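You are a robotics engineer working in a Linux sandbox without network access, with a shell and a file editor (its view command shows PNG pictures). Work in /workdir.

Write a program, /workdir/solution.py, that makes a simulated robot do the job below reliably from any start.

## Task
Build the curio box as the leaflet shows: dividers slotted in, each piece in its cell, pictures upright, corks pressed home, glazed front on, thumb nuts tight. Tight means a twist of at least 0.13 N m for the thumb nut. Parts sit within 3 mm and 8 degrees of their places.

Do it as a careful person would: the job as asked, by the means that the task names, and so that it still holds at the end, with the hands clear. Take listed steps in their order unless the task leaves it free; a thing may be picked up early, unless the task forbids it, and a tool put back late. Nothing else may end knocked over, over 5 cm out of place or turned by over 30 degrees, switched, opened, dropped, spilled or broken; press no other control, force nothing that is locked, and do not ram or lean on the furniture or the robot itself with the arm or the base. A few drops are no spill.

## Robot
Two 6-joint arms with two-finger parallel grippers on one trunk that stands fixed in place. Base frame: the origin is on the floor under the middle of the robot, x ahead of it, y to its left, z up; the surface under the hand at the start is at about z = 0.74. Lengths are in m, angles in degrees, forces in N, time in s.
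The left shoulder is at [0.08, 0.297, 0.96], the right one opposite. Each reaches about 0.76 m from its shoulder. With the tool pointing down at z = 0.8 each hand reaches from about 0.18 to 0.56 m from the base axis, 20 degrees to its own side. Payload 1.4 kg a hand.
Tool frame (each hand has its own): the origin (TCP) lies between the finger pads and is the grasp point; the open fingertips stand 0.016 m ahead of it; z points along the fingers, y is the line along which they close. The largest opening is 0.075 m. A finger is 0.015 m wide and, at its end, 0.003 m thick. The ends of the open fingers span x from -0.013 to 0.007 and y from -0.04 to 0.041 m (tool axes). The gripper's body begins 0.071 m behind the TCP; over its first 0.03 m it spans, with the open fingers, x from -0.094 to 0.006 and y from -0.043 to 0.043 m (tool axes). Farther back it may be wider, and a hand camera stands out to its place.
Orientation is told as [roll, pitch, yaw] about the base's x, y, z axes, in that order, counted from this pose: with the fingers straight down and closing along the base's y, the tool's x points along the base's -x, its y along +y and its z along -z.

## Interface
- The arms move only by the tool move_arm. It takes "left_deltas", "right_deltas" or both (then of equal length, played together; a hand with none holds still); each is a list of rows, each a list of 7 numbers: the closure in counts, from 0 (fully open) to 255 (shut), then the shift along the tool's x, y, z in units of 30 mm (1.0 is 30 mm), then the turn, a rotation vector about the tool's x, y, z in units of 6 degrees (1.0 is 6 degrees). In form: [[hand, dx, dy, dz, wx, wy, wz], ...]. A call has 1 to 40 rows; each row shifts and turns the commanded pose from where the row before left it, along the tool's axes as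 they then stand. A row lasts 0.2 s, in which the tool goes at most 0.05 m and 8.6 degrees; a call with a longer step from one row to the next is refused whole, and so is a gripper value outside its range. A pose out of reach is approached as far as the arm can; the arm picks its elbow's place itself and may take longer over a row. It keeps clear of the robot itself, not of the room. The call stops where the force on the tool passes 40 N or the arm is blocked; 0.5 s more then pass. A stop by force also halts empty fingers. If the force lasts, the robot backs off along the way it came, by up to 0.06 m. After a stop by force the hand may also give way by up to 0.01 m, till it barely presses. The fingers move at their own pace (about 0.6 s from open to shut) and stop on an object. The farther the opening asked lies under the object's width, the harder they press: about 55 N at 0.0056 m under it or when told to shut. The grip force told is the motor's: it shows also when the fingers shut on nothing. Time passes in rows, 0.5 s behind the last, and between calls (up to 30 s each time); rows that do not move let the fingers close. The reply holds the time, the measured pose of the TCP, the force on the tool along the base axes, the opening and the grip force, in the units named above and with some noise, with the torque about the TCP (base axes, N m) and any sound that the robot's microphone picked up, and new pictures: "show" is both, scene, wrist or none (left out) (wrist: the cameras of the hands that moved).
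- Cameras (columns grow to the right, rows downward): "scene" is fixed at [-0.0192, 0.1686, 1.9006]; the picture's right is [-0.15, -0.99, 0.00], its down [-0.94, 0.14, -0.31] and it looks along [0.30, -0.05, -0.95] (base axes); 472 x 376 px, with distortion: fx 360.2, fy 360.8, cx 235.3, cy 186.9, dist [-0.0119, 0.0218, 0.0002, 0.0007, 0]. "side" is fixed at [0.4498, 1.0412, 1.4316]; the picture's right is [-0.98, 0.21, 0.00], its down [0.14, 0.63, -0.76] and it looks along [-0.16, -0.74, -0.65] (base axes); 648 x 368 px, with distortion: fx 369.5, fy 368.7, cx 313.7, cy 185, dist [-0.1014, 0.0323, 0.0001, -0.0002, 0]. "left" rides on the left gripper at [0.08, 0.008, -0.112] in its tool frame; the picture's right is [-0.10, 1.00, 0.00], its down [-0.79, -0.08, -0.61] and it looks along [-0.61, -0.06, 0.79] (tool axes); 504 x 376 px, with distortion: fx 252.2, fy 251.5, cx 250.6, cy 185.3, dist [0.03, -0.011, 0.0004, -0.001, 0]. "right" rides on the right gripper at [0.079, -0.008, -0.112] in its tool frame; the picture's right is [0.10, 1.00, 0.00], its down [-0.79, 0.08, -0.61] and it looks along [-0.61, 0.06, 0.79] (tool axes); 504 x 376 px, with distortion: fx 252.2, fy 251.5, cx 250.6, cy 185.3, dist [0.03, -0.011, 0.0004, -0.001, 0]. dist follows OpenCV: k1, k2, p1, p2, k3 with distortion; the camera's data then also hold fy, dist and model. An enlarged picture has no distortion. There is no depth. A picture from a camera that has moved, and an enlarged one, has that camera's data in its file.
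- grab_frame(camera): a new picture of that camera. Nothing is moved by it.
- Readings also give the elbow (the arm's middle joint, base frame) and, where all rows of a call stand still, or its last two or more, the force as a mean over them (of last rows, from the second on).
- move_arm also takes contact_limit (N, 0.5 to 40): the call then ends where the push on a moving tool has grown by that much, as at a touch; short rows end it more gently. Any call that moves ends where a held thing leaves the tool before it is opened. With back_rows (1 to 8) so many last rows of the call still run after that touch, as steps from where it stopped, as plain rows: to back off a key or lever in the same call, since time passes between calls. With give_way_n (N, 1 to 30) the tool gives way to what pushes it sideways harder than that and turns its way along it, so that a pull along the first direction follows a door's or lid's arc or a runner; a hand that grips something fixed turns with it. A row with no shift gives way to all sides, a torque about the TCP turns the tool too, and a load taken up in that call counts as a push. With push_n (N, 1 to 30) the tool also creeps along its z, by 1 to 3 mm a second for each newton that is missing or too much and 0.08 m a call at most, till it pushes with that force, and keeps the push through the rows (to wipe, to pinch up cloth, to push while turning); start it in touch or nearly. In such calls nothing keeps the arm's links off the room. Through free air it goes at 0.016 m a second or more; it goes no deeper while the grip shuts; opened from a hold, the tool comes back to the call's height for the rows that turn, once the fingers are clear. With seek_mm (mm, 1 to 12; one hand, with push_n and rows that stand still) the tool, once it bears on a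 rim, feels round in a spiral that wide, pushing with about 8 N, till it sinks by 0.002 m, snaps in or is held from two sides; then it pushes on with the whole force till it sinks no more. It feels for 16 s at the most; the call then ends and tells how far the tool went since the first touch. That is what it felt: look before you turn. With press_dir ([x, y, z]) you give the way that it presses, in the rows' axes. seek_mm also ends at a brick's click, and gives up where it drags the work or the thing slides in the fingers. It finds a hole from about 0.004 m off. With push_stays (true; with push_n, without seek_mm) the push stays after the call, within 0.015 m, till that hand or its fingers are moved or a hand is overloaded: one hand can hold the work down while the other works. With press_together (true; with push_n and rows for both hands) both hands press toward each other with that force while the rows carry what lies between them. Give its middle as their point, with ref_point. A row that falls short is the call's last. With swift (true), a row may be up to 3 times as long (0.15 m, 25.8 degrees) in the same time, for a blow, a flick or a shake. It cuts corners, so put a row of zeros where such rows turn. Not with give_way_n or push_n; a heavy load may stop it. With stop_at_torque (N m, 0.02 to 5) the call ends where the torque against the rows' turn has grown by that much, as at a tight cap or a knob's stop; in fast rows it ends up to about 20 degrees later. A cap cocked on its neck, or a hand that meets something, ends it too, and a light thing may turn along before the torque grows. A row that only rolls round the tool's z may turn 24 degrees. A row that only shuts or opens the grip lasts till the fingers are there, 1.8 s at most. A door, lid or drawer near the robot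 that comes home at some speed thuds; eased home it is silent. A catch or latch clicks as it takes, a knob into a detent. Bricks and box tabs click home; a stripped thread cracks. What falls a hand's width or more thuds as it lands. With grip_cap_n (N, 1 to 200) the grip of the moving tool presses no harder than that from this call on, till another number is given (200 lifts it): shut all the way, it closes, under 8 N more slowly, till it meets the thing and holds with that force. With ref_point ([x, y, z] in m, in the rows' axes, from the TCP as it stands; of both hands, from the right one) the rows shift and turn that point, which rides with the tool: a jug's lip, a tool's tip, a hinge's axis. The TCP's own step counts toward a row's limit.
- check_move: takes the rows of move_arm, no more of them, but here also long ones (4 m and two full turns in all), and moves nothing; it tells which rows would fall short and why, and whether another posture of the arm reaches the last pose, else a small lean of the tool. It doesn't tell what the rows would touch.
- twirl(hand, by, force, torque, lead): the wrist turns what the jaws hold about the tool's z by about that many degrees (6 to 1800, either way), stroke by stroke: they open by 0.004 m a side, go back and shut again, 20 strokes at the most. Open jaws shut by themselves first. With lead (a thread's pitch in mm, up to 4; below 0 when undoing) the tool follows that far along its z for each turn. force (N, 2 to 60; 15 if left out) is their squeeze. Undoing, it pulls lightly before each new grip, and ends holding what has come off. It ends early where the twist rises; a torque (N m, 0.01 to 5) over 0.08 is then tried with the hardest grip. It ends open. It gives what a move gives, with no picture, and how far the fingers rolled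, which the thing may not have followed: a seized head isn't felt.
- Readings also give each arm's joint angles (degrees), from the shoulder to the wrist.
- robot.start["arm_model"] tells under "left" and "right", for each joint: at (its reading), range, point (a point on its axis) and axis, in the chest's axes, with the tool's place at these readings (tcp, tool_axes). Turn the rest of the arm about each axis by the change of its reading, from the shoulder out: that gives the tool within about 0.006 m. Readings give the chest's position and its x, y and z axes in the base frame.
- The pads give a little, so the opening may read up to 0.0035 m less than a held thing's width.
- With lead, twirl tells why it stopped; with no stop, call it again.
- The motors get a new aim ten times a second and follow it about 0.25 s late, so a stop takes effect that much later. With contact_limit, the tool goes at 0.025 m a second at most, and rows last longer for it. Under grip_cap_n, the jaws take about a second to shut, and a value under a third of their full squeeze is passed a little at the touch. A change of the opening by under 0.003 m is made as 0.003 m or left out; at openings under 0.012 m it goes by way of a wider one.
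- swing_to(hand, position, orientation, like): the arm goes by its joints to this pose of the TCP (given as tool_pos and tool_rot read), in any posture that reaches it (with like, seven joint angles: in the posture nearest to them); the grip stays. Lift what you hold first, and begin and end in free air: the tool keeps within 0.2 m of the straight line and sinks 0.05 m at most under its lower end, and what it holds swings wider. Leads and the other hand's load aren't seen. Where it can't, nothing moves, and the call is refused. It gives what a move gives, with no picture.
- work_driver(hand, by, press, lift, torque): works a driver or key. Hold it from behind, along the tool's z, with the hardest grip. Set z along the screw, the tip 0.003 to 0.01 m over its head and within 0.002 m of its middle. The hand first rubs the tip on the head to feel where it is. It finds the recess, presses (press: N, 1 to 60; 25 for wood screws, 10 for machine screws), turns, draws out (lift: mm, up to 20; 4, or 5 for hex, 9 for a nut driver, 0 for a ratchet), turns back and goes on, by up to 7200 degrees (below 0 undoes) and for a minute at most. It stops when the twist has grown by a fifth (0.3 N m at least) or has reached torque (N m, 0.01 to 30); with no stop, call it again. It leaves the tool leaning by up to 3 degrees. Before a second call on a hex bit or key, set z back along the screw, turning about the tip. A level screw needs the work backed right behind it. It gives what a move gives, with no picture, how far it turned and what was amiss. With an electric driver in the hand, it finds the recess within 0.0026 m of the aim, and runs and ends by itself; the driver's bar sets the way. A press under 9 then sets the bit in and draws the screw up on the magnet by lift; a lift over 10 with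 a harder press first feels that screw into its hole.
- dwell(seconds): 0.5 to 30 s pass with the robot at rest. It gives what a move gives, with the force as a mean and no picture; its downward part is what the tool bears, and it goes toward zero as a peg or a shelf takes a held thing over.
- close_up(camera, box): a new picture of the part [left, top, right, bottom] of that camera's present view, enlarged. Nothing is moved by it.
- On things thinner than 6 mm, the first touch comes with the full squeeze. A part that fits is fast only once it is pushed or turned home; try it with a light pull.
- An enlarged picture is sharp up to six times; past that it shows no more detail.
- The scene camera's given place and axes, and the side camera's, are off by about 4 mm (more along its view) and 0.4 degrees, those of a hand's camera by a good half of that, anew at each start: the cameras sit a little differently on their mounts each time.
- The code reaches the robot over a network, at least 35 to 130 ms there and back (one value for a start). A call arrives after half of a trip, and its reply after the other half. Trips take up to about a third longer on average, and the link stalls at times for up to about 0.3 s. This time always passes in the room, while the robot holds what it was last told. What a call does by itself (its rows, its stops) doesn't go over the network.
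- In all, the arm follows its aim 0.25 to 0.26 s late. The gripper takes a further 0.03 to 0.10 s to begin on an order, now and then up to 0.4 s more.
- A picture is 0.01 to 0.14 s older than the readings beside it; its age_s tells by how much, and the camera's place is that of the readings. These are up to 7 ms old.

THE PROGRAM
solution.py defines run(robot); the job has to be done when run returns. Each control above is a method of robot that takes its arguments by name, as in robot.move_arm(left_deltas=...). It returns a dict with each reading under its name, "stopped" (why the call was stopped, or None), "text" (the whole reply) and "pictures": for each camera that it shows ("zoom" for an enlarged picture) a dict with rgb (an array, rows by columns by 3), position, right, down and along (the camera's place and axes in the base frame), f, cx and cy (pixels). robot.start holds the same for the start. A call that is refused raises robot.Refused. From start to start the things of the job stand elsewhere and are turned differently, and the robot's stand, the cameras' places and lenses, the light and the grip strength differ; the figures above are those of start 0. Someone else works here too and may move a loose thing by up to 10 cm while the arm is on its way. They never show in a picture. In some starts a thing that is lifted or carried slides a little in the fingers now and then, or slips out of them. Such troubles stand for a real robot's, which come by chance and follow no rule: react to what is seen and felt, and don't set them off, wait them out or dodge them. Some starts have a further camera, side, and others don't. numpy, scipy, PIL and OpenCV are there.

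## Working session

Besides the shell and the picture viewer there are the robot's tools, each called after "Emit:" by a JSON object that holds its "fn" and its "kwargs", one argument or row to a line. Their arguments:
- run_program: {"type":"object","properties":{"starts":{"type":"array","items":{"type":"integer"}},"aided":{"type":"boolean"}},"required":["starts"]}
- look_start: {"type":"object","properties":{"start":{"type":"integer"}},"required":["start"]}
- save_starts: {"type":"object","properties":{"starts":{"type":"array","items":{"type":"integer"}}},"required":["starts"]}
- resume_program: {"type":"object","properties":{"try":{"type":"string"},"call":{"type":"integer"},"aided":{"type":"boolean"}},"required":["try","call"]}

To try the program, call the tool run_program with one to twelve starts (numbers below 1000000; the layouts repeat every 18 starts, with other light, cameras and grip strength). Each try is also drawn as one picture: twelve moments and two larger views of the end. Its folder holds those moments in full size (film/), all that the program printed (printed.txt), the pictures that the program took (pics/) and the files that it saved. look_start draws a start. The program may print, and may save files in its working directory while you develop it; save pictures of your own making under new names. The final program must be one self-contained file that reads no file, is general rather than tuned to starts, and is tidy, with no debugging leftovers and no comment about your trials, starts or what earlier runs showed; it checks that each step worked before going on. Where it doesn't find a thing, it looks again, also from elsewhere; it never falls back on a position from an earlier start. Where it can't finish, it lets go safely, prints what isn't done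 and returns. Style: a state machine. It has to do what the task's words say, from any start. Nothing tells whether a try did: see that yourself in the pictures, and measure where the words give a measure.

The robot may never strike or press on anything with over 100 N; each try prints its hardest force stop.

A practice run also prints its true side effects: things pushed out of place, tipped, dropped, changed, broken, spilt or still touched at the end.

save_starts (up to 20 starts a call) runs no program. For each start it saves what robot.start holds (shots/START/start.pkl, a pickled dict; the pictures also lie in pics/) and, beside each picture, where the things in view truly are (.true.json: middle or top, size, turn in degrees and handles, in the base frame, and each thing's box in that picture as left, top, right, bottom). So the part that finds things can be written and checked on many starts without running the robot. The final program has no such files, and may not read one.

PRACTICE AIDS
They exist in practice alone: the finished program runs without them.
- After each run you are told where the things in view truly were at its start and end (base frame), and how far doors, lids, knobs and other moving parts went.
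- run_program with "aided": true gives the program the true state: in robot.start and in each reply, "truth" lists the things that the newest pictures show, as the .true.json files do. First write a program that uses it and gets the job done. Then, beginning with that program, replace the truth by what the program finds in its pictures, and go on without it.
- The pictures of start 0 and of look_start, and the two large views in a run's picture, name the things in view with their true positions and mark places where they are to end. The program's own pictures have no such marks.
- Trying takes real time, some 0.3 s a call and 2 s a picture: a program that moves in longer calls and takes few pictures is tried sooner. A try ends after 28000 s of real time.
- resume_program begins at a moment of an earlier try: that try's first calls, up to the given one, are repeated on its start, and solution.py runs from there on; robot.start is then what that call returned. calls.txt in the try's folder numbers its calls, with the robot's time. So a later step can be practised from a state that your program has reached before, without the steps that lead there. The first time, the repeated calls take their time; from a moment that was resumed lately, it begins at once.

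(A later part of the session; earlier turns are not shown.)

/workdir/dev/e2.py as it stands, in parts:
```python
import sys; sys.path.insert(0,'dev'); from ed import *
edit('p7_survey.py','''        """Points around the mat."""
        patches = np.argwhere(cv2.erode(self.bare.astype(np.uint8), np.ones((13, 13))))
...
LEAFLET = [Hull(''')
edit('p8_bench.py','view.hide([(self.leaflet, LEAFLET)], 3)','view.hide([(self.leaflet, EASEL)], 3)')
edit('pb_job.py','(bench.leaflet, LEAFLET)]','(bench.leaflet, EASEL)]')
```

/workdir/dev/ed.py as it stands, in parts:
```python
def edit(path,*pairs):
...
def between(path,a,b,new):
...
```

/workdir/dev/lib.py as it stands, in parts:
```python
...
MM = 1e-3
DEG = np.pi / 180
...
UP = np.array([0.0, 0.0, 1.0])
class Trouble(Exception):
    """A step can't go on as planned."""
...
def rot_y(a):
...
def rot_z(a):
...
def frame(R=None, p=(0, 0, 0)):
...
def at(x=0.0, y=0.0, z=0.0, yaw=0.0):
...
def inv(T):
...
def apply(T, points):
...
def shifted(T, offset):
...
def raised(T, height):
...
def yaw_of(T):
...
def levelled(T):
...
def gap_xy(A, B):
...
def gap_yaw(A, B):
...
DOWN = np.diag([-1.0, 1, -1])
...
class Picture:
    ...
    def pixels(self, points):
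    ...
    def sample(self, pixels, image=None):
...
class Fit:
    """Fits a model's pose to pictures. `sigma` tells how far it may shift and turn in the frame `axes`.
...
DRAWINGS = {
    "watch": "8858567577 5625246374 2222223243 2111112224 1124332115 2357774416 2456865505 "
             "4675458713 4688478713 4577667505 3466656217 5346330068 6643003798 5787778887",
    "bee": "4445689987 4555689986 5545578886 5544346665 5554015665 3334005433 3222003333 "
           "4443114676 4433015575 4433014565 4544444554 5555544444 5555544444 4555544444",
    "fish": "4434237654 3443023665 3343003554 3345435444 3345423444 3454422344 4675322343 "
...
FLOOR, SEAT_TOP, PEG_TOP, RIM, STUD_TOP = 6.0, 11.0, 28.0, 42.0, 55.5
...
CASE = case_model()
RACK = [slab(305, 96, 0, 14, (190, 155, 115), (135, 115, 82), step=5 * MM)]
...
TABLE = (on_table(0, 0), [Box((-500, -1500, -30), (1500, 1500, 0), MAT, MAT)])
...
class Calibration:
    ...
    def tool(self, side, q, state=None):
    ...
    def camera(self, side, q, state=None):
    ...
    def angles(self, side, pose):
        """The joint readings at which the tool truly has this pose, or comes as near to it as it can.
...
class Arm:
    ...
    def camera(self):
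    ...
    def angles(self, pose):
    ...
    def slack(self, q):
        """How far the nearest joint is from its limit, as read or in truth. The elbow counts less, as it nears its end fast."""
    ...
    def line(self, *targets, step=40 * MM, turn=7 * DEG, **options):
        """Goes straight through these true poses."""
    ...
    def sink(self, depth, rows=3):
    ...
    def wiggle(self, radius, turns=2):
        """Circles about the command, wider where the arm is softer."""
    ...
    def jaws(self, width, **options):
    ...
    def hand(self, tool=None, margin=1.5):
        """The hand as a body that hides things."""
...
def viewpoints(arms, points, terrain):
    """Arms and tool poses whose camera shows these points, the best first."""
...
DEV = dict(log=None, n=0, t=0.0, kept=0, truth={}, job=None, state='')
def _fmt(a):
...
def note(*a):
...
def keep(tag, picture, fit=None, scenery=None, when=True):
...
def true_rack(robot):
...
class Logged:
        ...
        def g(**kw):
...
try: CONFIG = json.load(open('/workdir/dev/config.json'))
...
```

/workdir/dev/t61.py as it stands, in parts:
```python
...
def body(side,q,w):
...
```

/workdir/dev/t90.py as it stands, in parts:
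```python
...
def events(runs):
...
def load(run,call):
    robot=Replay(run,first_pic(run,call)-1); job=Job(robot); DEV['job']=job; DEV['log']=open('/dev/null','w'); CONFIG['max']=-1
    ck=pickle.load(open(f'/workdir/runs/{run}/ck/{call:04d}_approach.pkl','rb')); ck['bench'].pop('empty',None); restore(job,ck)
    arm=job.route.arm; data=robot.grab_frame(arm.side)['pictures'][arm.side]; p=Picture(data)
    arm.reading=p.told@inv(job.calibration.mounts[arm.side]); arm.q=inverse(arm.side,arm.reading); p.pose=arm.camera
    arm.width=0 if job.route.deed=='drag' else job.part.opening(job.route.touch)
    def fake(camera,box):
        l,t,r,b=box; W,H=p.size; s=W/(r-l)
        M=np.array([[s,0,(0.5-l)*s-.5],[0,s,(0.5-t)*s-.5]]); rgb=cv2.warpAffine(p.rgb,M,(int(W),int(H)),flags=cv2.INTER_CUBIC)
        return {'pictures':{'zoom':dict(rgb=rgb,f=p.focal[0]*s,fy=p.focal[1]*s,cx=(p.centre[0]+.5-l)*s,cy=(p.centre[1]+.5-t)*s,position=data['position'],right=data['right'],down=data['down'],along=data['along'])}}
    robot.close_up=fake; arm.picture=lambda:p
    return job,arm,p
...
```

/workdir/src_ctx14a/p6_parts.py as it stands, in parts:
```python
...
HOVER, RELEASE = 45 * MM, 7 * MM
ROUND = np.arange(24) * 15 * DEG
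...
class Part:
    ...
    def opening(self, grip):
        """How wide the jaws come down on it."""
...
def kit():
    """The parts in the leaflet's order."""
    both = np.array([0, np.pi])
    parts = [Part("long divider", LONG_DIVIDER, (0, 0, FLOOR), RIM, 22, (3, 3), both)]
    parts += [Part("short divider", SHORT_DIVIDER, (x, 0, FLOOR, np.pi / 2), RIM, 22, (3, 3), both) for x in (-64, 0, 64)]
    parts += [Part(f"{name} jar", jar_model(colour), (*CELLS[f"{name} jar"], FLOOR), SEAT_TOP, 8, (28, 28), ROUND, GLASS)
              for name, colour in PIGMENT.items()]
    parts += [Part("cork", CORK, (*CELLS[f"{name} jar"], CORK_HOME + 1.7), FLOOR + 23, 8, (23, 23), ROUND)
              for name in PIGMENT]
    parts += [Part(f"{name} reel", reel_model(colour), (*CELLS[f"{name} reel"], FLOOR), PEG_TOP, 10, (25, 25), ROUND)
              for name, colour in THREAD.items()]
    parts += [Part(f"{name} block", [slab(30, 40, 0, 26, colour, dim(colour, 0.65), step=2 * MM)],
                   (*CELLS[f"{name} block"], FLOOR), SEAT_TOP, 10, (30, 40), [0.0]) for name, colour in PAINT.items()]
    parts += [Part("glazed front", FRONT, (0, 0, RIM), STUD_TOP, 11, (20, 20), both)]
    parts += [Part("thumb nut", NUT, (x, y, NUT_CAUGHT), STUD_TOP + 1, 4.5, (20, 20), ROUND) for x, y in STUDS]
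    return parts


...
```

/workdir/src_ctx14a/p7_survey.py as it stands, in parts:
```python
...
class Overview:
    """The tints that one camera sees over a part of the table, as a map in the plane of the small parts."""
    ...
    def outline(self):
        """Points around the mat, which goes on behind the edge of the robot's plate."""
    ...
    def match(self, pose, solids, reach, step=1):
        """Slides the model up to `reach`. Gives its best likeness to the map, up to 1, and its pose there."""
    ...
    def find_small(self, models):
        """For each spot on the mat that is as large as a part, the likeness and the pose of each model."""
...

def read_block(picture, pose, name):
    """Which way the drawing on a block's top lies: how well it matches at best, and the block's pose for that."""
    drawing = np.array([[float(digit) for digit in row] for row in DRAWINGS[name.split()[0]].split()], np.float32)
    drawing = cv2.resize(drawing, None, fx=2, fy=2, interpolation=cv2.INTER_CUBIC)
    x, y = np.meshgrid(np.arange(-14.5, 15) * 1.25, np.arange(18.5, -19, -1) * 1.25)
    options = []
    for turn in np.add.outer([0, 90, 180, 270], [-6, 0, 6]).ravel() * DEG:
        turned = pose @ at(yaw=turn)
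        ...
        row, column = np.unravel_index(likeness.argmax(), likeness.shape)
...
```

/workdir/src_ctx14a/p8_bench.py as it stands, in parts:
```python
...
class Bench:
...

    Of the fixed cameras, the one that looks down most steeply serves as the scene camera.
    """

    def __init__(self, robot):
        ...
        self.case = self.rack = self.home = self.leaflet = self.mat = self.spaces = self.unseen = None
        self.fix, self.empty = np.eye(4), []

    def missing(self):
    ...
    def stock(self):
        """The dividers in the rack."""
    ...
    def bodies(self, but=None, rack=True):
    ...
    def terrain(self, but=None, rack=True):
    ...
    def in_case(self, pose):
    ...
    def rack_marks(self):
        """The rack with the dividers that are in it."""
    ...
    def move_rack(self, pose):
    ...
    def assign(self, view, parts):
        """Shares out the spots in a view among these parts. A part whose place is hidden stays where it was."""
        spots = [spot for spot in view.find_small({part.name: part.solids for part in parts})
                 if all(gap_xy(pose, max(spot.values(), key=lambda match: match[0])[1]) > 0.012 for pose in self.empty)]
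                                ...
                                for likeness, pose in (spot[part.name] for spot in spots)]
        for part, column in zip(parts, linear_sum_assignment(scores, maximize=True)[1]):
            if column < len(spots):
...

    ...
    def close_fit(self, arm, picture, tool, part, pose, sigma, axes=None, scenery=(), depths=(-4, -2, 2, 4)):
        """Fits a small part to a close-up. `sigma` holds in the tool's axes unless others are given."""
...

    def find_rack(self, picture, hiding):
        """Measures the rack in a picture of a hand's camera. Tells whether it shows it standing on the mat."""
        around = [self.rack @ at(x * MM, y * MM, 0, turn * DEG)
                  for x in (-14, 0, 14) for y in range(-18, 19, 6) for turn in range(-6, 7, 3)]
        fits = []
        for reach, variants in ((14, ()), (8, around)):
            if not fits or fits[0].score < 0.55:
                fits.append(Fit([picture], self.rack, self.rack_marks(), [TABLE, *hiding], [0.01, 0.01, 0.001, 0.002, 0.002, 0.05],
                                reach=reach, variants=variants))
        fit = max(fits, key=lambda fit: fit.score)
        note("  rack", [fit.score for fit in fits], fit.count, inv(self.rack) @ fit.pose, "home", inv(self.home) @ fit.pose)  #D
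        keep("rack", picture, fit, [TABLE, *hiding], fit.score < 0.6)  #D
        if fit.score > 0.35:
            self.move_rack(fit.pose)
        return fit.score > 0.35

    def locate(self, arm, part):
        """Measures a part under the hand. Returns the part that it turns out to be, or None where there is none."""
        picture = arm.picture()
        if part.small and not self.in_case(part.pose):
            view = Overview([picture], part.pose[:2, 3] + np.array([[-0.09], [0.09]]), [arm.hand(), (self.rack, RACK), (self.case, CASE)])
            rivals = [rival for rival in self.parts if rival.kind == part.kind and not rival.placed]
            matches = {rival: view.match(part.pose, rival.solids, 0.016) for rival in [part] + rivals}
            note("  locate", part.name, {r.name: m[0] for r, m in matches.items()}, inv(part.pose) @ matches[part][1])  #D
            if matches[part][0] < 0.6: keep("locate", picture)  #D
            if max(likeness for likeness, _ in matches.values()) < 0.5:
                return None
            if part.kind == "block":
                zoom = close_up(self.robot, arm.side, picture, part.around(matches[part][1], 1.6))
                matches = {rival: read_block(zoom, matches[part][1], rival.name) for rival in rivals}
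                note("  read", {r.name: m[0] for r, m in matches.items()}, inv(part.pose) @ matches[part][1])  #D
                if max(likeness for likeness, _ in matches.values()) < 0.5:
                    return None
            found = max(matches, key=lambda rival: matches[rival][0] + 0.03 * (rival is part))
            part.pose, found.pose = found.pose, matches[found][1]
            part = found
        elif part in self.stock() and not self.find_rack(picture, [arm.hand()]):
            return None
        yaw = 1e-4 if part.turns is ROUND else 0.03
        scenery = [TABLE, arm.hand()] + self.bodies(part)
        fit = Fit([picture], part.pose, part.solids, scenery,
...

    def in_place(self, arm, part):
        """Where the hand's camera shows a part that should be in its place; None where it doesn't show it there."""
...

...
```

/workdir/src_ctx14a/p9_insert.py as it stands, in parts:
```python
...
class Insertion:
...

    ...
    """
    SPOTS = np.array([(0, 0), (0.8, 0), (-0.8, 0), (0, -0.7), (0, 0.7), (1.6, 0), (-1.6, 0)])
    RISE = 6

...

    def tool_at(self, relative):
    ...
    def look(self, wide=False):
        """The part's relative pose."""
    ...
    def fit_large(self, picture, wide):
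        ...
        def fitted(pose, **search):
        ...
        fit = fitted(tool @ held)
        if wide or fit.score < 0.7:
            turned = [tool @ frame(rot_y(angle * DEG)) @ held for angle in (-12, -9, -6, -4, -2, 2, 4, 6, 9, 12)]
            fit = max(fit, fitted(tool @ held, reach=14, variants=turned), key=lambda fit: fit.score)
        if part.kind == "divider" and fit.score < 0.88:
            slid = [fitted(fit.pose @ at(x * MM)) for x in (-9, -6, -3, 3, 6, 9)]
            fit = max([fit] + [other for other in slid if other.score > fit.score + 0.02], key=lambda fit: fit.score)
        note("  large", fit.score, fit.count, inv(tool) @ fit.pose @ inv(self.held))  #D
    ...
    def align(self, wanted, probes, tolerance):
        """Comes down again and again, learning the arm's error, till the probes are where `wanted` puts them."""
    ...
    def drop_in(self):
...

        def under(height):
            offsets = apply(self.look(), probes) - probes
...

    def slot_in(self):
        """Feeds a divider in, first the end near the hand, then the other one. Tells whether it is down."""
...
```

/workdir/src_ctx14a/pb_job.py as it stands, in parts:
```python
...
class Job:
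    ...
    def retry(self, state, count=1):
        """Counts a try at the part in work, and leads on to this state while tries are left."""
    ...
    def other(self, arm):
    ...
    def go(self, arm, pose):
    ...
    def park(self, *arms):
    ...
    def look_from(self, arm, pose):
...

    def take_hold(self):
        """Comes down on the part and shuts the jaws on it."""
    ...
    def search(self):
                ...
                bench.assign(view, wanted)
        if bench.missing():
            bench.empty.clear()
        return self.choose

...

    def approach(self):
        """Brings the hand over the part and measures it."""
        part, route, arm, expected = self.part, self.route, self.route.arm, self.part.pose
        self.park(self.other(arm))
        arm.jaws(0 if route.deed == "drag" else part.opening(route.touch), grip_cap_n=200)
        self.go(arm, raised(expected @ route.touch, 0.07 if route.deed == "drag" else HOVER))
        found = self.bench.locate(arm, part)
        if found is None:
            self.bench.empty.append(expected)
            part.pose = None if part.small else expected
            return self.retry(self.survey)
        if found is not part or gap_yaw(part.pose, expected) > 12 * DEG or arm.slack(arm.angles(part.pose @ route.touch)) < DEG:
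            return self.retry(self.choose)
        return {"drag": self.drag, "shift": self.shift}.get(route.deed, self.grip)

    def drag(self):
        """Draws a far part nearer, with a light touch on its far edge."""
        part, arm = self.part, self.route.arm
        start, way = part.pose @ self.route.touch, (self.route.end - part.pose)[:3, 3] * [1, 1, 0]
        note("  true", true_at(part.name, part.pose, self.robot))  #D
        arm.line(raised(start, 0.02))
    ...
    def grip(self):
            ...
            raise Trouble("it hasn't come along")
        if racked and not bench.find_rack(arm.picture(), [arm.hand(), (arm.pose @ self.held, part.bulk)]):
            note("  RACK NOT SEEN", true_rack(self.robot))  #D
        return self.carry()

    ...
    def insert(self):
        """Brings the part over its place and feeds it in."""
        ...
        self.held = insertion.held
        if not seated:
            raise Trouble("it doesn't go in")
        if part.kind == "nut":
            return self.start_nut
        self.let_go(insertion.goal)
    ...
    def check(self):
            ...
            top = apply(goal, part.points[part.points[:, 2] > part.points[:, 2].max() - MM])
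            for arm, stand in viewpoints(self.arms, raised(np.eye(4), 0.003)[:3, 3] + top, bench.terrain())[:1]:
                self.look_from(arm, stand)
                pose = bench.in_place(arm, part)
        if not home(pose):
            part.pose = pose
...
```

View /workdir/v/a.png

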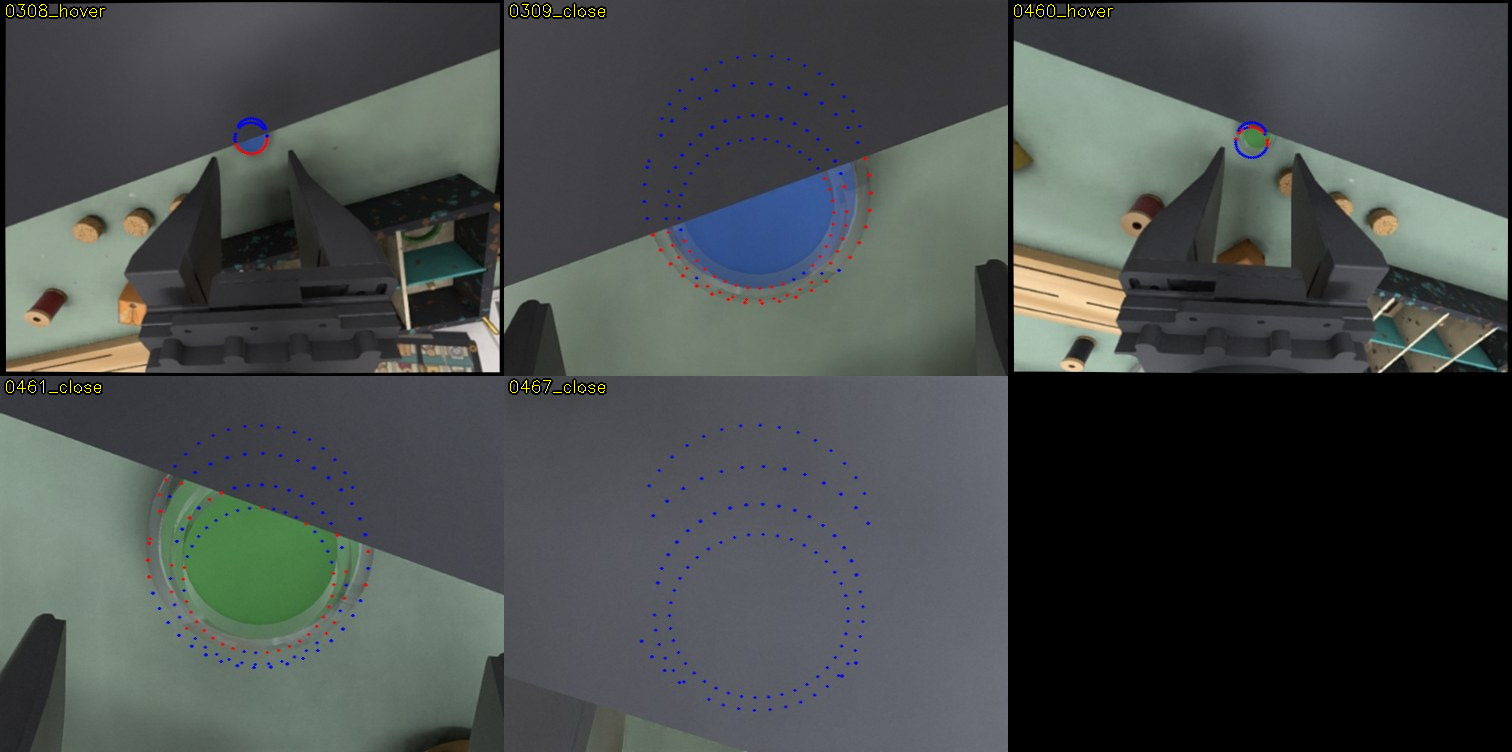

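```bash
cd /workdir; cat > /tmp/e1.py <<'E'
import sys; sys.path.insert(0,'dev')
from ed import *
between('p8_bench.py','    def find_rack(self, picture, hiding):','    def in_place(self, arm, part):','''    def find_rack(self, picture, hiding):
        """Measures the rack in a picture of a hand's camera. Tells whether it shows it standing on the mat."""
        around = [self.rack @ at(x * MM, y * MM, 0, turn * DEG)
                  for x in (-14, 0, 14) for y in range(-18, 19, 6) for turn in range(-6, 7, 3)]
        fits = []
        for reach, variants in ((14, ()), (8, around)):
            if not fits or fits[0].score < 0.55:
                fits.append(Fit([picture], self.rack, self.rack_marks(), [TABLE, *hiding], [0.01, 0.01, 1e-4, 1e-3, 1e-3, 0.05],
                                reach=reach, variants=variants))
        fit = max(fits, key=lambda fit: fit.score)
        note("  rack", [fit.score for fit in fits], fit.count, inv(self.rack) @ fit.pose, "home", inv(self.home) @ fit.pose)  #D
        keep("rack", picture, fit, [TABLE, *hiding], fit.score < 0.6)  #D
        if fit.score > 0.35:
            self.move_rack(levelled(fit.pose))
        return fit.score > 0.35

    def guesses(self, arm, picture, part):
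        """What may stand at a small part's place on the mat: the likeliest part of each kind and its pose, its own kind first."""
        here, best = levelled(part.pose), {}
        view = Overview([picture], here[:2, 3] + np.array([[-0.09], [0.09]]), [arm.hand(), (self.rack, RACK), (self.case, CASE)])
        for rival in {rival.name: rival for rival in self.parts + [part] if rival.small and not rival.placed}.values():
            likeness, pose = (read_block(picture, here, rival.name, 17, range(-42, 43, 6)) if rival.kind == "block"
                              else view.match(here, rival.solids, 0.016))
            likeness += 0.03 * (rival is part)
            if likeness > best.get(rival.kind, [0.5])[0]:
                best[rival.kind] = likeness, rival, pose
        note("  locate", part.name, [(g[1].name, g[0], (inv(here) @ g[2])[:2, 3] / MM) for g in best.values()])  #D
        return [guess[1:] for guess in sorted(best.values(), key=lambda guess: (guess[1].kind != part.kind, -guess[0]))]

    def hover_fit(self, arm, picture, part, pose):
        scenery = [TABLE, arm.hand()] + [body for body in self.bodies(part) if not part.small or gap_xy(body[0], pose) > 0.015
                                         or self.in_case(pose)]
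        fit = Fit([picture], pose, part.solids, scenery, [0.002 if part.kind == "divider" else 0.006, 0.006, 0.001, 0.002, 0.002,
                                                          1e-4 if part.turns is ROUND else 0.03], reach=16 if part.kind == "front" else 6)
        note("  hover", fit.score, fit.count, inv(pose) @ fit.pose)  #D
        keep("hover", picture, fit, scenery, fit.score < 0.4)  #D
        return fit

    def locate(self, arm, part):
        """Measures a part with the hand's camera. Returns the part that it turns out to be, or None where it shows none."""
        picture = arm.picture()
        if not part.small:
            if part in self.stock() and not self.find_rack(picture, [arm.hand()]):
                return None
            fit = self.hover_fit(arm, picture, part, part.pose)
            part.pose = fit.pose if fit.score > 0.4 else part.pose
            return part if fit.score > 0.4 else None
        inside = self.in_case(part.pose)
        for rival, guess in [(part, part.pose)] if inside else self.guesses(arm, picture, part):
            poses = [guess]
            if rival.kind != "block":
                fits = (self.hover_fit(arm, picture, rival, pose) for pose in (guess, part.pose if inside else levelled(part.pose)))
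                poses = [fit.pose for fit in sorted(fits, key=lambda fit: -fit.score)] + poses
            for pose in (pose for k, pose in enumerate(poses) if all(gap_xy(pose, tried) > 2 * MM for tried in poses[:k])):
                fit = self.close_fit(arm, picture, arm.pose, rival, pose, [0.003] * 3 + [0.002, 0.002, 1e-4 if rival.turns is ROUND else 0.03],
                                     np.eye(3), self.bodies(part) if inside else ())
                note("  close", fit.score, fit.count, inv(pose) @ fit.pose)  #D
                if fit.score > (0.45 if rival.kind == "block" else 0.55):
                    self.checked.append((fit.pose, rival.name))
                    part.pose, rival.pose = rival.pose, fit.pose
                    return rival
        return None

''')
edit('p8_bench.py','self.fix, self.empty = np.eye(4), []','self.fix, self.checked = np.eye(4), []',
'''    Of the fixed cameras, the one that looks down most steeply serves as the scene camera.
''','''    Of the fixed cameras, the one that looks down most steeply serves as the scene camera. `checked` lists the places
    that a hand's camera has looked at, each with the name of what it found there, or with None.
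''')
between('p8_bench.py','''        spots = [spot for spot in view.find_small''','''        for part, column in zip''','''        def known(spot):
            pose = max(spot.values(), key=lambda match: match[0])[1]
            return next((name for place, name in self.checked[::-1] if gap_xy(place, pose) < 0.012), "")

        spots = [spot for spot in view.find_small({part.name: part.solids for part in parts}) if known(spot) is not None]
        scores = np.full((len(parts), len(spots) + len(parts)), 0.58)
        for row, part in zip(scores, parts):
            row[:len(spots)] = [spot[part.name][0] + 0.3 * (known(spot) == part.name)
                                + 0.06 * (part.pose is not None and gap_xy(part.pose, spot[part.name][1]) < 0.02) for spot in spots]
''')
between('p7_survey.py','def read_block(',None,'''def read_block(picture, pose, name, reach=5, turns=(-6, 0, 6)):
    """Finds the drawing on a block's top within `reach` steps of 1.25 mm, any side up and at these further turns (degrees).
    Gives how well it matches at best, and the block's pose for that."""
    drawing = np.array([[float(digit) for digit in row] for row in DRAWINGS[name.split()[0]].split()], np.float32)
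    drawing = cv2.resize(drawing, None, fx=2, fy=2, interpolation=cv2.INTER_CUBIC)
    x, y = np.meshgrid(np.arange(-9.5 - reach, 10 + reach) * 1.25, np.arange(13.5 + reach, -14 - reach, -1) * 1.25)
    options = []
    for turn in np.add.outer([0, 90, 180, 270], turns).ravel() * DEG:
        turned = pose @ at(yaw=turn)
        blue = picture.sample(picture.pixels(apply(turned, np.dstack([x, y, 0 * x + 26]) * MM)))[..., 2]
        likeness = cv2.matchTemplate(cv2.GaussianBlur(blue, (0, 0), 0.7), drawing, cv2.TM_CCOEFF_NORMED)
        row, column = np.unravel_index(likeness.argmax(), likeness.shape)
        options.append((float(likeness.max()), turned @ at((column - reach) * 1.25 * MM, (reach - row) * 1.25 * MM)))
    return max(options, key=lambda option: option[0])
''')
edit('pb_job.py','''        if bench.missing():
            bench.empty.clear()
''','''        if bench.missing():
            bench.checked = [(pose, name) for pose, name in bench.checked if name]
''',
'''    def take_hold(self):''','''    def look_again(self, arms, points):
        """Brings a hand's camera to another view of these points, a new one with each try. Returns its arm, if there is one."""
        options = viewpoints(arms, points, self.bench.terrain(self.part))[:12]
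        if not options:
            return None
        arm, pose = options[5 * self.part.tries % len(options)]
        self.look_from(arm, pose)
        return arm

    def hover(self):
        route = self.route
        self.park(self.other(route.arm))
        route.arm.jaws(0 if route.deed == "drag" else self.part.opening(route.touch), grip_cap_n=200)
        self.go(route.arm, raised(self.part.pose @ route.touch, 0.07 if route.deed == "drag" else HOVER))

    def take_hold(self):''')
between('pb_job.py','    def approach(self):','    def drag(self):','''    def approach(self):
        """Brings the hand over the part and measures it, from a second side if need be."""
        bench, part, route, arm, expected = self.bench, self.part, self.route, self.route.arm, self.part.pose
        self.hover()
        found = bench.locate(arm, part)
        away = found is None and self.look_again([arm], apply(expected, part.outline[::1 + len(part.outline) // 12]))
        if away:
            found = bench.locate(arm, part)
        if found is None:
            if part.small:
                bench.checked.append((expected, None))
                part.pose = None
            return self.retry(self.survey)
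        if found is not part or gap_yaw(part.pose, expected) > 12 * DEG or arm.slack(arm.angles(part.pose @ route.touch)) < DEG:
            return self.retry(self.choose)
        if away:
            self.hover()
        return {"drag": self.drag, "shift": self.shift}.get(route.deed, self.grip)

''')
edit('pb_job.py','''        if racked and not bench.find_rack(arm.picture(), [arm.hand(), (arm.pose @ self.held, part.bulk)]):
            note("  RACK NOT SEEN", true_rack(self.robot))  #D
''','''        if racked:
            bench.find_rack(arm.picture(), [arm.hand(), (arm.pose @ self.held, part.bulk)])
''',
'''        if not seated:
            raise Trouble("it doesn't go in")''','''        if not seated:
            if part.small:
                self.route = route._replace(deed="stage", end=self.origin @ inv(route.touch))
            raise Trouble("it doesn't go in")''',
'''            for arm, stand in viewpoints(self.arms, raised(np.eye(4), 0.003)[:3, 3] + top, bench.terrain())[:1]:
                self.look_from(arm, stand)
                pose = bench.in_place(arm, part)
''','''            arm = self.look_again(self.arms, top + 3 * MM * UP)
            pose = bench.in_place(arm, part) if arm else pose
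''')
edit('p6_parts.py','FLOOR), SEAT_TOP, 8, (28, 28)','FLOOR), SEAT_TOP, 9, (28, 28)')
between('p9_insert.py','''        def under(height):''','''    def slot_in(self):''','''        def height():
            offsets = apply(self.look(), probes) - probes
            return offsets[:, 2].max() if np.abs(offsets[:, :2]).max() < 3.2 * MM else np.inf

        ahead, entered = rot_z(yaw_of(inv(self.held) @ frame(DOWN))), max(self.depth - 2 * MM, self.depth / 2)
        for x, y, _ in self.SPOTS * MM @ ahead.T:
            reached = self.align(at(x, y, self.depth + 4.5 * MM), probes, (0.5, 0.45, 2) if len(probes) == 1 else (0.65, 0.65, 2.5))
            arm.sink(reached[2, 3] - self.depth + 4.5 * MM)
            now = height()
            if now > entered:
                arm.wiggle(2 * MM, 1)
                now = height()
            for depth, limit in ((self.depth, 1.7), (2 * MM, 2.6), (3 * MM, 2.6)) if now < entered else ():
                arm.sink(depth, 4)
                arm.wiggle(2 * MM, 1)
                if height() < min(limit * MM, entered):
                    return True
            if kind == "block" and 0.8 * MM < abs(now - self.depth) < 2.5 * MM:
                self.rest_on_rim(now)
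            arm.line(raised(self.tool_at(at(x, y, self.depth)), 0.012), step=10 * MM)
        return False

    def rest_on_rim(self, height):
        """Corrects the part's distance from the camera, as it bears on the rim of its seat and seems to be at this height."""
        ray = self.held[:3, 3] - self.arm.calibration.mounts[self.arm.side][:3, 3]
        self.held = shifted(self.held, ray * 0.8 * (self.depth - height) / (self.tool[2, :3] @ ray))

''')
edit('p9_insert.py','SPOTS = np.array([(0, 0), (0.8, 0), (-0.8, 0), (0, -0.7), (0, 0.7), (1.6, 0), (-1.6, 0)])',
'SPOTS = np.array([(0, 0, 0), (-0.8, 0, 0), (0.8, 0, 0), (0, -0.7, 0), (0, 0.7, 0), (-1.6, 0, 0), (1.6, 0, 0)])',
'''        if wide or fit.score < 0.7:
            turned = [tool @ frame(rot_y(angle * DEG)) @ held for angle in (-12, -9, -6, -4, -2, 2, 4, 6, 9, 12)]
            fit = max(fit, fitted(tool @ held, reach=14, variants=turned), key=lambda fit: fit.score)
''','''        turned = [tool @ frame(rot_y(angle * DEG)) @ held for angle in (-12, -9, -6, -4, -2, 2, 4, 6, 9, 12)]
        for reach, enough in ((14, 1.0 if wide else 0.7), (70, 0.6)):
            if fit.score <= enough:
                fit = max(fit, fitted(tool @ held, reach=reach, variants=turned), key=lambda fit: fit.score)
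''')
E
python3 /tmp/e1.py && bash dev/build.sh && python3 dev/names.py; cd dev; python3 t87.py 050_start57:162:1 2>&1 | tail
```

```text
unused local on_top hit
unused local sections finger_models
unused local sign finger_models
unused local cube arm_body
unused local ahead stroke
unused local middle find_large
unused local yaw find_large
unused local pose find_large
unused local known assign
unused local view disturbed
unused local terrain blind_spots
unused local height enters
unused local back enters
unused local kind true_at
unused local first true_at
unused globals ['run']
attrs? ['RUSAGE_SELF', '_asdict', '_replace', 'as_euler', 'as_rotvec', 'equations', 'format_exc', 'from_matrix', 'getrusage', 'grab_frame', 'group', 'lru_cache', 'move_arm', 'process_time', 'query', 'ru_maxrss', 'suppress', 'swing_to', 'vertices']
unused methods []
[8.3 2.5 67.1 | 0.1 -0.7 0.3] 0.8901098901098901
```

View /workdir/v/a.png

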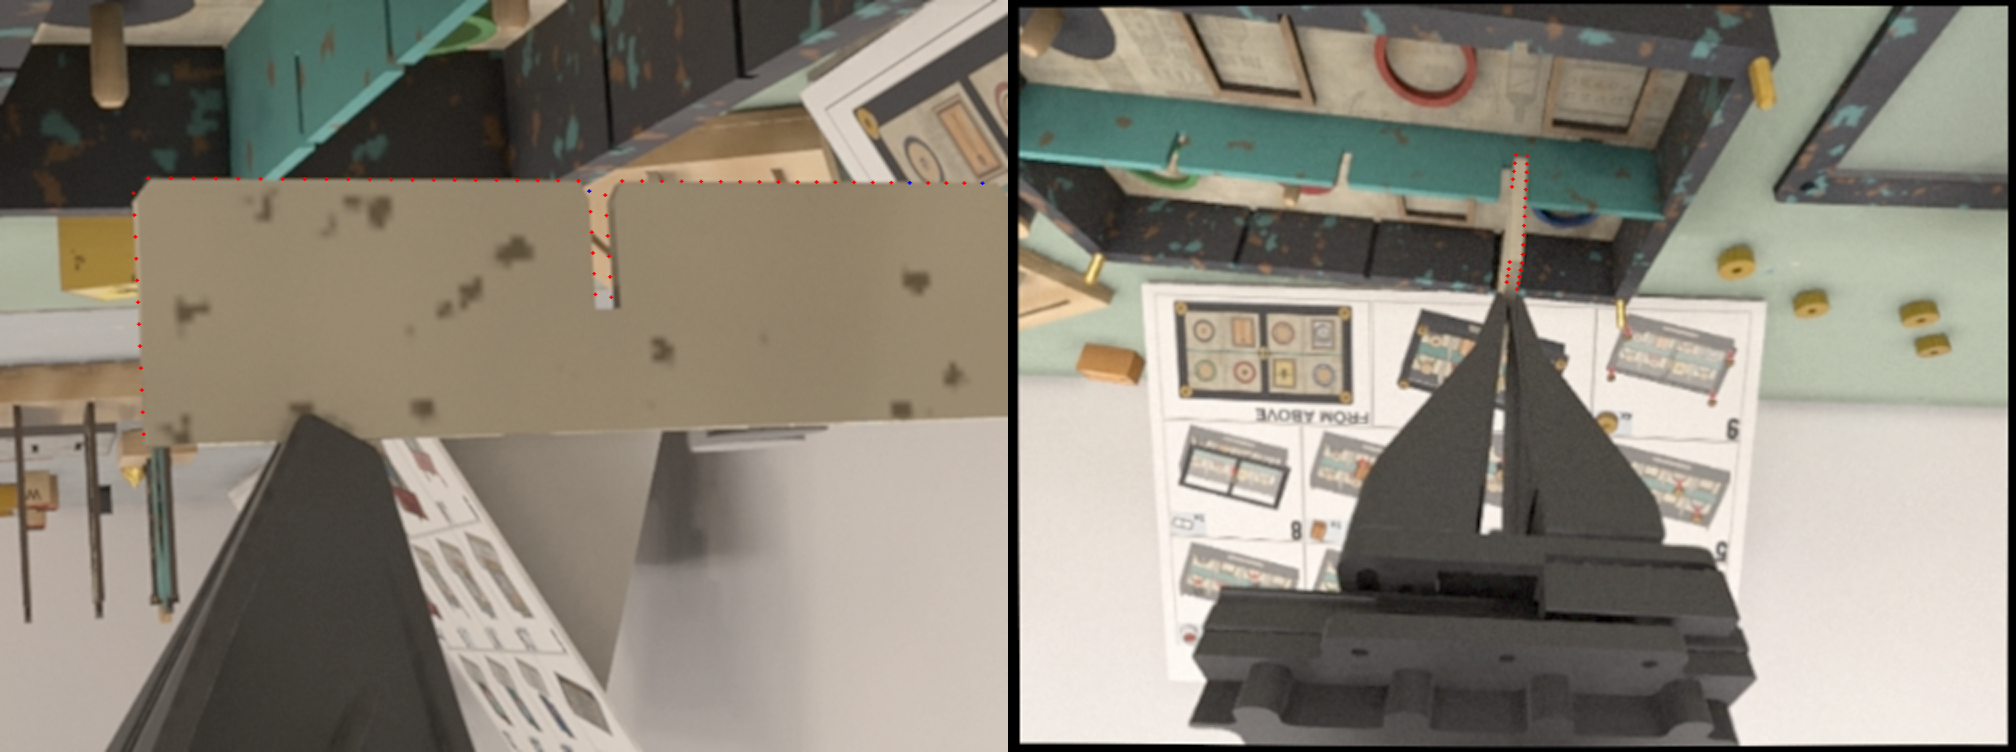

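```bash
cd /workdir/dev; cat > t91.py <<'E'
# new locate on logged hover pictures (zooms are only upsampled)
from t90 import *
import io,time
n=bad=0
for run,name,call,close,nx in events(sys.argv[1:]):
    try: job,arm,p=load(run,call)
    except Exception as e:
        continue
    b=job.bench; part=job.part; ref=None; DEV['log']=io.StringIO(); here=part.pose
    if close>.62 and nx: d=pickle.load(open(nx,'rb')); ref=d['parts'][d['part']]['pose']
    t=time.time(); found=b.locate(arm,part); t=time.time()-t; n+=1
    if ref is None or found is not part or gap_xy(found.pose,ref)>2.5*MM or (part.kind=='block' and gap_yaw(found.pose,ref)>3*DEG):
        print('##',run,name,call,close,found and found.name,found and lib._fmt(inv(ref if ref is not None else here)@found.pose),round(t,1)); print(DEV['log'].getvalue().rstrip(),flush=True)
print(n)
E
sed -i 's/robot=Replay(run,first_pic(run,call)-1); job/robot=Replay(run,first_pic(run,call)-1); job/' t90.py; time python3 t91.py 050 2>&1 | cut -c1-200 | head -120
```

```text
## 050_start47 blue jar 315 0.8 None None 0.2
  locate blue jar ((blue jar 1.00 [1.5 -1.5]) (fish block 0.73 [-0.3 11.5]))
  hover 0.62 56 [-1.1 0.1 0.1 | -0.0 0.0 -0.0]
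  hover 0.61 56 [0.4 -1.4 0.1 | -0.0 0.0 -0.0]
  close 0.30 174 [-3.8 -0.3 1.2 | -0.0 -0.0 0.0]
  close 0.14 130 [-2.3 1.8 -2.1 | 0.0 -0.0 -0.8]
## 050_start47 blue jar 350 0.83 None None 0.2
  locate blue jar ((blue jar 0.95 [1.5 -1.5]) (fish block 0.71 [8.8 21.9]))
  hover 0.50 56 [0.2 0.7 0.1 | -0.0 -0.0 -0.0]
  hover 0.50 56 [1.7 -0.8 0.1 | -0.0 -0.0 -0.0]
  close 0.20 172 [0.2 -0.4 -4.9 | 0.0 0.0 0.0]
  close 0.02 129 [-0.0 -0.2 0.7 | -0.0 0.0 0.1]
## 050_start47 red jar 394 0.78 None None 0.6
  locate red jar ((red jar 0.98 [0.0 -1.5]) (cork 0.61 [0.0 -1.5]) (red reel 0.75 [6.0 -12.0]) (bee block 0.75 [-2.1 4.0]))
  hover 0.57 56 [0.3 1.2 0.2 | -0.0 -0.0 0.0]
  hover 0.55 56 [0.3 -0.3 0.2 | -0.0 -0.0 0.0]
  close 0.19 185 [-0.7 1.4 -2.2 | -0.0 0.0 0.0]
  close 0.04 130 [2.6 -0.5 -0.6 | 0.0 0.0 0.3]
  hover 0.14 85 [2.1 -5.9 0.1 | 0.0 0.0 0.0]
  hover 0.06 82 [-4.0 0.5 -0.0 | -0.0 -0.0 -0.0]
  close 0.09 149 [-1.0 1.4 -1.0 | -0.0 -0.0 0.0]
  close 0.11 148 [-0.4 0.1 -0.3 | 0.0 0.0 0.0]
  close 0.09 150 [0.3 -2.5 1.1 | -0.0 0.0 -0.0]
  hover 0.60 58 [-1.0 1.3 -0.0 | -0.0 0.0 -0.0]
  hover 0.53 58 [-0.1 0.5 -0.0 | 0.0 -0.0 0.0]
  close 0.22 81 [-0.0 0.6 1.8 | -0.0 -0.0 -0.0]
## 050_start47 green jar 431 0.86 None None 0.2
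  locate green jar ((green jar 0.91 [0.0 1.5]) (bee block 0.77 [-4.2 -1.7]))
  hover 0.55 56 [-0.7 -1.5 0.0 | 0.0 -0.0 -0.0]
  hover 0.55 56 [-0.7 -0.1 0.0 | 0.0 -0.0 -0.0]
  close 0.22 174 [0.6 1.8 -1.0 | -0.0 -0.0 0.0]
  close 0.06 131 [-0.3 -0.3 -2.2 | 0.0 0.0 0.2]
## 050_start47 cork 476 0.88 None None 0.5
  locate cork ((cork 0.99 [-1.5 3.0]) (black reel 0.56 [-6.0 6.0]) (bee block 0.70 [22.6 7.7]) (thumb nut 0.72 [-1.5 3.0]))
  hover 0.59 66 [-0.5 -0.6 0.1 | -0.0 -0.0 0.0]
  hover 0.61 66 [-2.0 2.4 0.1 | -0.0 -0.0 0.0]
  close 0.53 78 [0.2 -0.0 -0.6 | -0.0 0.0 0.0]
  hover 0.29 90 [-1.1 -0.2 0.0 | 0.0 0.0 -0.0]
  hover 0.29 90 [-2.6 2.7 -0.0 | -0.0 0.0 0.0]
  close 0.28 102 [-0.5 0.5 1.5 | 0.0 0.0 0.0]
  close 0.06 108 [0.2 3.8 0.6 | 0.0 -0.0 0.6]
  hover 0.14 63 [2.3 -0.5 0.0 | 0.0 0.0 -0.0]
  hover 0.16 63 [-4.0 4.3 -0.1 | -0.0 -0.0 0.0]
  close 0.11 141 [0.6 1.2 -0.4 | -0.0 0.0 0.0]
  close 0.11 141 [2.3 -0.2 0.5 | 0.0 -0.0 0.0]
## 050_start47 cork 527 0.94 None None 0.5
  locate cork ((cork 0.98 [0.0 0.0]) (black reel 0.55 [-3.0 6.0]) (bee block 0.75 [-10.6 17.4]) (thumb nut 0.72 [1.5 -1.5]))
  hover 0.74 57 [0.2 -0.0 0.2 | -0.0 0.0 -0.0]
  hover 0.74 57 [0.2 -0.0 0.2 | -0.0 0.0 -0.0]
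  close 0.42 81 [-0.3 0.4 0.6 | 0.0 0.0 0.0]
  close 0.03 116 [-2.6 0.0 1.8 | 0.0 -0.0 0.0]
  hover 0.20 91 [-1.5 1.1 -0.0 | -0.0 0.0 -0.0]
  hover 0.23 91 [-1.0 0.5 -0.0 | 0.0 0.0 0.0]
  close 0.16 105 [-0.4 1.4 3.8 | 0.0 -0.0 0.0]
  hover 0.16 81 [0.4 -2.0 0.0 | 0.0 -0.0 0.0]
  hover 0.16 81 [-2.5 4.0 -0.1 | -0.0 -0.0 -0.0]
  close 0.07 148 [0.4 0.1 -0.1 | 0.0 -0.0 0.0]
  close 0.05 148 [0.7 -1.3 0.7 | 0.0 -0.0 0.0]
## 050_start47 cork 575 0.96 None None 0.6
  locate cork ((cork 0.99 [-1.5 0.0]) (black reel 0.52 [-10.5 -6.0]) (bee block 0.70 [-2.0 -4.0]) (thumb nut 0.73 [0.0 1.5]))
  hover 0.82 65 [0.5 1.2 -0.1 | -0.0 0.0 0.0]
  hover 0.82 65 [-1.0 1.2 -0.2 | -0.0 0.0 0.0]
  close 0.54 80 [-0.8 -0.5 1.1 | 0.0 0.0 0.0]
  hover 0.30 93 [-0.8 2.5 0.0 | 0.0 -0.0 0.0]
  hover 0.30 93 [-0.8 4.0 0.1 | 0.0 -0.0 0.0]
  close 0.21 99 [-0.5 -1.6 0.1 | 0.0 0.0 -0.0]
  close 0.21 99 [-2.0 0.1 1.5 | 0.0 0.0 -0.0]
  close 0.03 116 [-0.1 -0.0 -0.1 | -0.0 -0.0 0.3]
  hover 0.14 86 [3.7 3.1 0.1 | -0.0 0.0 0.0]
  hover 0.16 87 [2.4 2.1 0.1 | -0.0 0.0 -0.0]
  close 0.18 146 [-0.2 1.0 -0.4 | -0.0 -0.0 -0.0]
  close 0.11 149 [1.0 -0.2 -0.4 | 0.0 0.0 0.0]
  close 0.14 151 [1.0 -1.1 -3.4 | -0.0 0.0 0.0]
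## 050_start47 red reel 623 0.91 None None 0.4
  locate red reel ((red reel 0.85 [1.5 -3.0]) (bee block 0.72 [-0.4 -9.0]) (thumb nut 0.53 [6.0 -15.0]))
  hover 0.82 88 [-0.8 0.4 0.1 | -0.0 0.0 -0.0]
  hover 0.82 88 [0.7 -2.5 0.2 | -0.0 0.0 -0.0]
  close 0.35 145 [-0.0 0.0 -0.1 | 0.0 0.0 0.0]
  close 0.08 131 [0.2 2.1 -1.2 | -0.0 0.0 -0.1]
  hover 0.00 0 [0.0 0.0 0.0 | 0.0 0.0 0.0]
  hover 0.14 91 [-1.6 2.7 -0.1 | -0.0 0.0 -0.0]
  close 0.15 102 [-0.5 0.2 -0.1 | 0.0 0.0 0.0]
  close 0.14 101 [-1.1 -1.2 3.1 | -0.0 -0.0 0.0]
## 050_start47 watch block 720 0.0 None None 0.1
  locate watch block ((bee block 0.65 [11.7 -17.8]))
  close 0.00 131 [0.0 0.0 0.0 | 0.0 0.0 0.0]
## 050_start47 watch block 734 0.13 None None 0.1
  locate watch block ((bee block 0.73 [5.4 15.8]))
  close 0.03 120 [-4.7 -1.6 -0.2 | -0.0 0.0 -0.4]
## 050_start47 watch block 740 0.19 None None 0.3
  locate watch block ((bee block 0.95 [1.3 0.0]) (thumb nut 0.85 [9.4 10.6]))
  close 0.34 116 [-1.6 0.0 -3.3 | 0.0 -0.0 0.0]
  hover 0.25 91 [0.5 2.1 0.0 | -0.0 0.0 0.0]
  hover 0.22 92 [1.4 1.9 -0.0 | 0.0 0.0 0.0]
  close 0.20 105 [-0.5 -1.0 -1.6 | 0.0 0.0 0.0]
  close 0.17 105 [-3.0 -0.6 -0.1 | 0.0 -0.0 0.0]
  close 0.18 105 [-0.6 1.1 -1.2 | -0.0 -0.0 0.0]
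## 050_start54 blue jar 337 0.91 None None 0.2
  locate blue jar ((blue jar 0.94 [0.0 -3.0]) (fish block 0.77 [5.0 22.4]))
  hover 0.54 56 [-0.4 1.3 0.0 | -0.0 0.0 -0.0]
  hover 0.55 56 [-0.5 -1.7 0.1 | -0.0 0.0 0.0]
  close 0.36 173 [0.3 -0.8 -0.5 | 0.0 0.0 0.0]
  close 0.04 131 [-4.0 3.0 -0.4 | -0.0 -0.0 -0.5]
## 050_start54 red jar 372 0.84 None None 0.5
  locate red jar ((red jar 1.00 [-1.5 -1.5]) (cork 0.59 [-1.5 -1.5]) (red reel 0.64 [6.0 -4.5]) (fish block 0.76 [-23.0 11.7]))
  hover 0.68 53 [-0.8 0.5 0.1 | -0.0 -0.0 -0.0]
  hover 0.68 53 [-2.3 -1.0 0.1 | -0.0 -0.0 0.0]
  close 0.25 189 [-2.0 1.1 0.4 | -0.0 -0.0 -0.0]
  close 0.02 90 [-3.7 0.3 1.0 | 0.0 -0.0 0.2]
  hover 0.02 50 [0.8 2.4 -0.0 | -0.0 0.0 -0.0]
  hover 0.27 49 [-7.1 -0.2 -0.1 | 0.0 -0.0 -0.0]
  close 0.16 123 [3.2 -0.4 -0.7 | -0.0 -0.0 0.0]
  close 0.06 128 [-2.3 0.9 -0.4 | -0.0 -0.0 -0.0]
  close 0.06 129 [-2.3 2.4 -0.3 | 0.0 0.0 0.0]
  hover 0.90 60 [-1.3 1.1 0.2 | -0.0 -0.0 0.0]
  hover 0.90 60 [-2.8 -0.4 0.2 | 0.0 -0.0 0.0]
  close 0.49 68 [-1.0 0.1 3.0 | 0.0 -0.0 -0.0]
## 050_start54 red jar 396 0.82 None None 0.6
  locate red jar ((red jar 0.96 [0.0 -1.5]) (cork 0.61 [0.0 -3.0]) (red reel 0.71 [6.0 -13.5]) (bee block 0.73 [-4.4 2.7]))
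  hover 0.58 55 [-0.5 0.1 0.1 | -0.0 0.0 0.0]
real	0m12.801s
user	0m12.743s
sys	0m0.243s
```

```bash
cd /workdir; cat > /tmp/e2.py <<'E'
import sys; sys.path.insert(0,'dev')
from ed import *
between('p8_bench.py','    def guesses(self','    def hover_fit(','''    def guesses(self, arm, picture, part):
        """What may stand at a small part's place on the mat: the likeliest parts, one of a kind, with their poses."""
        here, best = levelled(part.pose), {}
        view = Overview([picture], here[:2, 3] + np.array([[-0.09], [0.09]]), [arm.hand(), (self.rack, RACK), (self.case, CASE)])
        for rival in {rival.name: rival for rival in self.parts + [part] if rival.small and not rival.placed}.values():
            if rival.kind == "block":
                drawn, pose = read_block(picture, here, rival.name, 17, range(-42, 43, 6))
                likeness = (drawn + view.match(pose, rival.solids, 3 * MM)[0]) / 2
            else:
                likeness, pose = view.match(here, rival.solids, 0.016)
            likeness += 0.03 * (rival is part) + 0.07 * (rival.kind == part.kind)
            if likeness > best.get(rival.kind, [0.55])[0]:
                best[rival.kind] = likeness, rival, pose
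        note("  locate", part.name, [(g[1].name, g[0], (inv(here) @ g[2])[:2, 3] / MM) for g in best.values()])  #D
        ranked = sorted(best.values(), key=lambda guess: -guess[0])
        return [(rival, pose) for likeness, rival, pose in ranked if likeness > ranked[0][0] - 0.12 or rival.kind == part.kind]

''')
E
python3 /tmp/e2.py && bash dev/build.sh; cd dev; cat > t91.py <<'E'
# guess stage on logged hover pictures
from t90 import *
import io,time
n=bad=0
for run,name,call,close,nx in events(sys.argv[1:]):
    try: job,arm,p=load(run,call)
    except Exception as e:
        try:
            import t90; fp=t90.first_pic; t90.first_pic=lambda r,c:fp(r,c)-1; job,arm,p=load(run,call)
        except Exception: print('skip',run,call); continue
        finally: t90.first_pic=fp
    b=job.bench; part=job.part; ref=None; DEV['log']=io.StringIO(); here=part.pose
    if close>.62 and nx: d=pickle.load(open(nx,'rb')); ref=d['parts'][d['part']]['pose']
    g=b.guesses(arm,p,part); n+=1
    if ref is None or len(g)!=1 or g[0][0] is not part or gap_xy(g[0][1],ref)>4*MM or (part.kind=='block' and gap_yaw(g[0][1],ref)>4*DEG):
        print(run[-7:],call,close,len(g),g and ref is not None and lib._fmt(inv(ref)@g[0][1]),DEV['log'].getvalue().rstrip(),flush=True)
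print(n)
E
time python3 t91.py 050 049 048 2>&1 | cut -c1-220 | head -90
```

```text
start47 707 0.0 1 False   locate watch block ((watch block 0.80 [-2.5 -1.3]))
start47 720 0.0 0 []   locate watch block ()
start47 734 0.13 0 []   locate watch block ()
start47 740 0.19 1 False   locate watch block ((bee block 1.01 [1.3 0.0]) (thumb nut 0.85 [9.4 10.6]))
start54 570 0.22 2 False   locate cork ((cork 0.84 [-3.0 3.0]) (black reel 0.82 [-7.5 4.5]))
start58 537 0.27 1 False   locate green jar ((green jar 0.75 [-10.5 -4.4]))
start58 565 0.35 1 False   locate green jar ((green jar 0.76 [-6.0 -3.0]))
start61 786 0.74 1 [0.4 -4.1 -2.3 | 0.1 -0.1 0.0]   locate red reel ((red reel 0.98 [-1.5 -7.5]) (fish block 0.61 [-0.1 -1.2]))
start61 2168 0.55 1 False   locate thumb nut ((thumb nut 0.90 [-0.0 3.0]))
start64 689 0.0 0 []   locate watch block ()
start64 773 1.0 2 [-0.4 1.1 -0.2 | 0.0 0.0 5.6]   locate bee block ((bee block 0.96 [-2.7 2.2]) (thumb nut 0.85 [-9.3 -12.3]))
start66 643 0.0 0 []   locate cork ()
start66 806 0.51 1 False   locate watch block ((watch block 0.93 [-3.8 0.0]))
start66 1178 1.0 1 [-0.3 1.8 -0.7 | 0.0 0.1 4.9]   locate bee block ((bee block 1.02 [4.7 3.0]) (thumb nut 0.86 [-0.7 -12.3]))
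start66 1206 0.95 2 [-0.1 -0.2 -0.1 | -0.0 0.0 -0.5]   locate bee block ((bee block 0.94 [-1.3 0.0]) (thumb nut 0.84 [4.5 -13.5]))
start67 304 0.4 1 False   locate blue jar ((blue jar 0.87 [0.0 0.0]))
start67 411 0.55 1 False   locate green jar ((green jar 1.03 [-3.0 -1.5]))
start67 435 0.0 0 []   locate green jar ()
start67 457 0.22 1 False   locate green jar ((green jar 0.81 [3.0 -1.5]))
start67 741 0.0 1 False   locate watch block ((watch block 0.84 [-5.0 -1.2]))
start67 808 0.0 1 False   locate watch block ((watch block 0.85 [-3.7 -1.3]))
start67 875 0.0 1 False   locate watch block ((watch block 0.84 [-2.5 0.0]))
start67 942 0.0 1 False   locate watch block ((watch block 0.85 [-2.5 0.0]))
start67 1009 0.0 1 False   locate watch block ((watch block 0.86 [-3.7 -1.2]))
start67 1076 0.0 1 False   locate watch block ((watch block 0.84 [-1.2 1.2]))
start68 376 0.88 1 [1.1 -4.0 -1.3 | 0.0 -0.0 -0.0]   locate green jar ((green jar 0.93 [1.5 -6.0]))
start68 759 0.95 1 [-0.3 -1.1 -0.4 | 0.0 -0.0 5.5]   locate fish block ((fish block 1.00 [0.4 -3.7]) (thumb nut 0.77 [-4.9 10.6]))
start69 709 0.0 1 False   locate watch block ((watch block 0.81 [-1.3 2.5]))
start69 764 0.0 1 False   locate watch block ((watch block 0.80 [0.0 2.5]))
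start69 818 0.0 1 False   locate watch block ((watch block 0.80 [0.0 2.5]))
start69 872 0.0 1 False   locate watch block ((watch block 0.81 [0.0 2.5]))
start69 926 0.0 1 False   locate watch block ((watch block 0.80 [0.0 2.5]))
skip 050_start69 980
150
real	0m13.747s
user	0m13.584s
sys	0m0.294s
```

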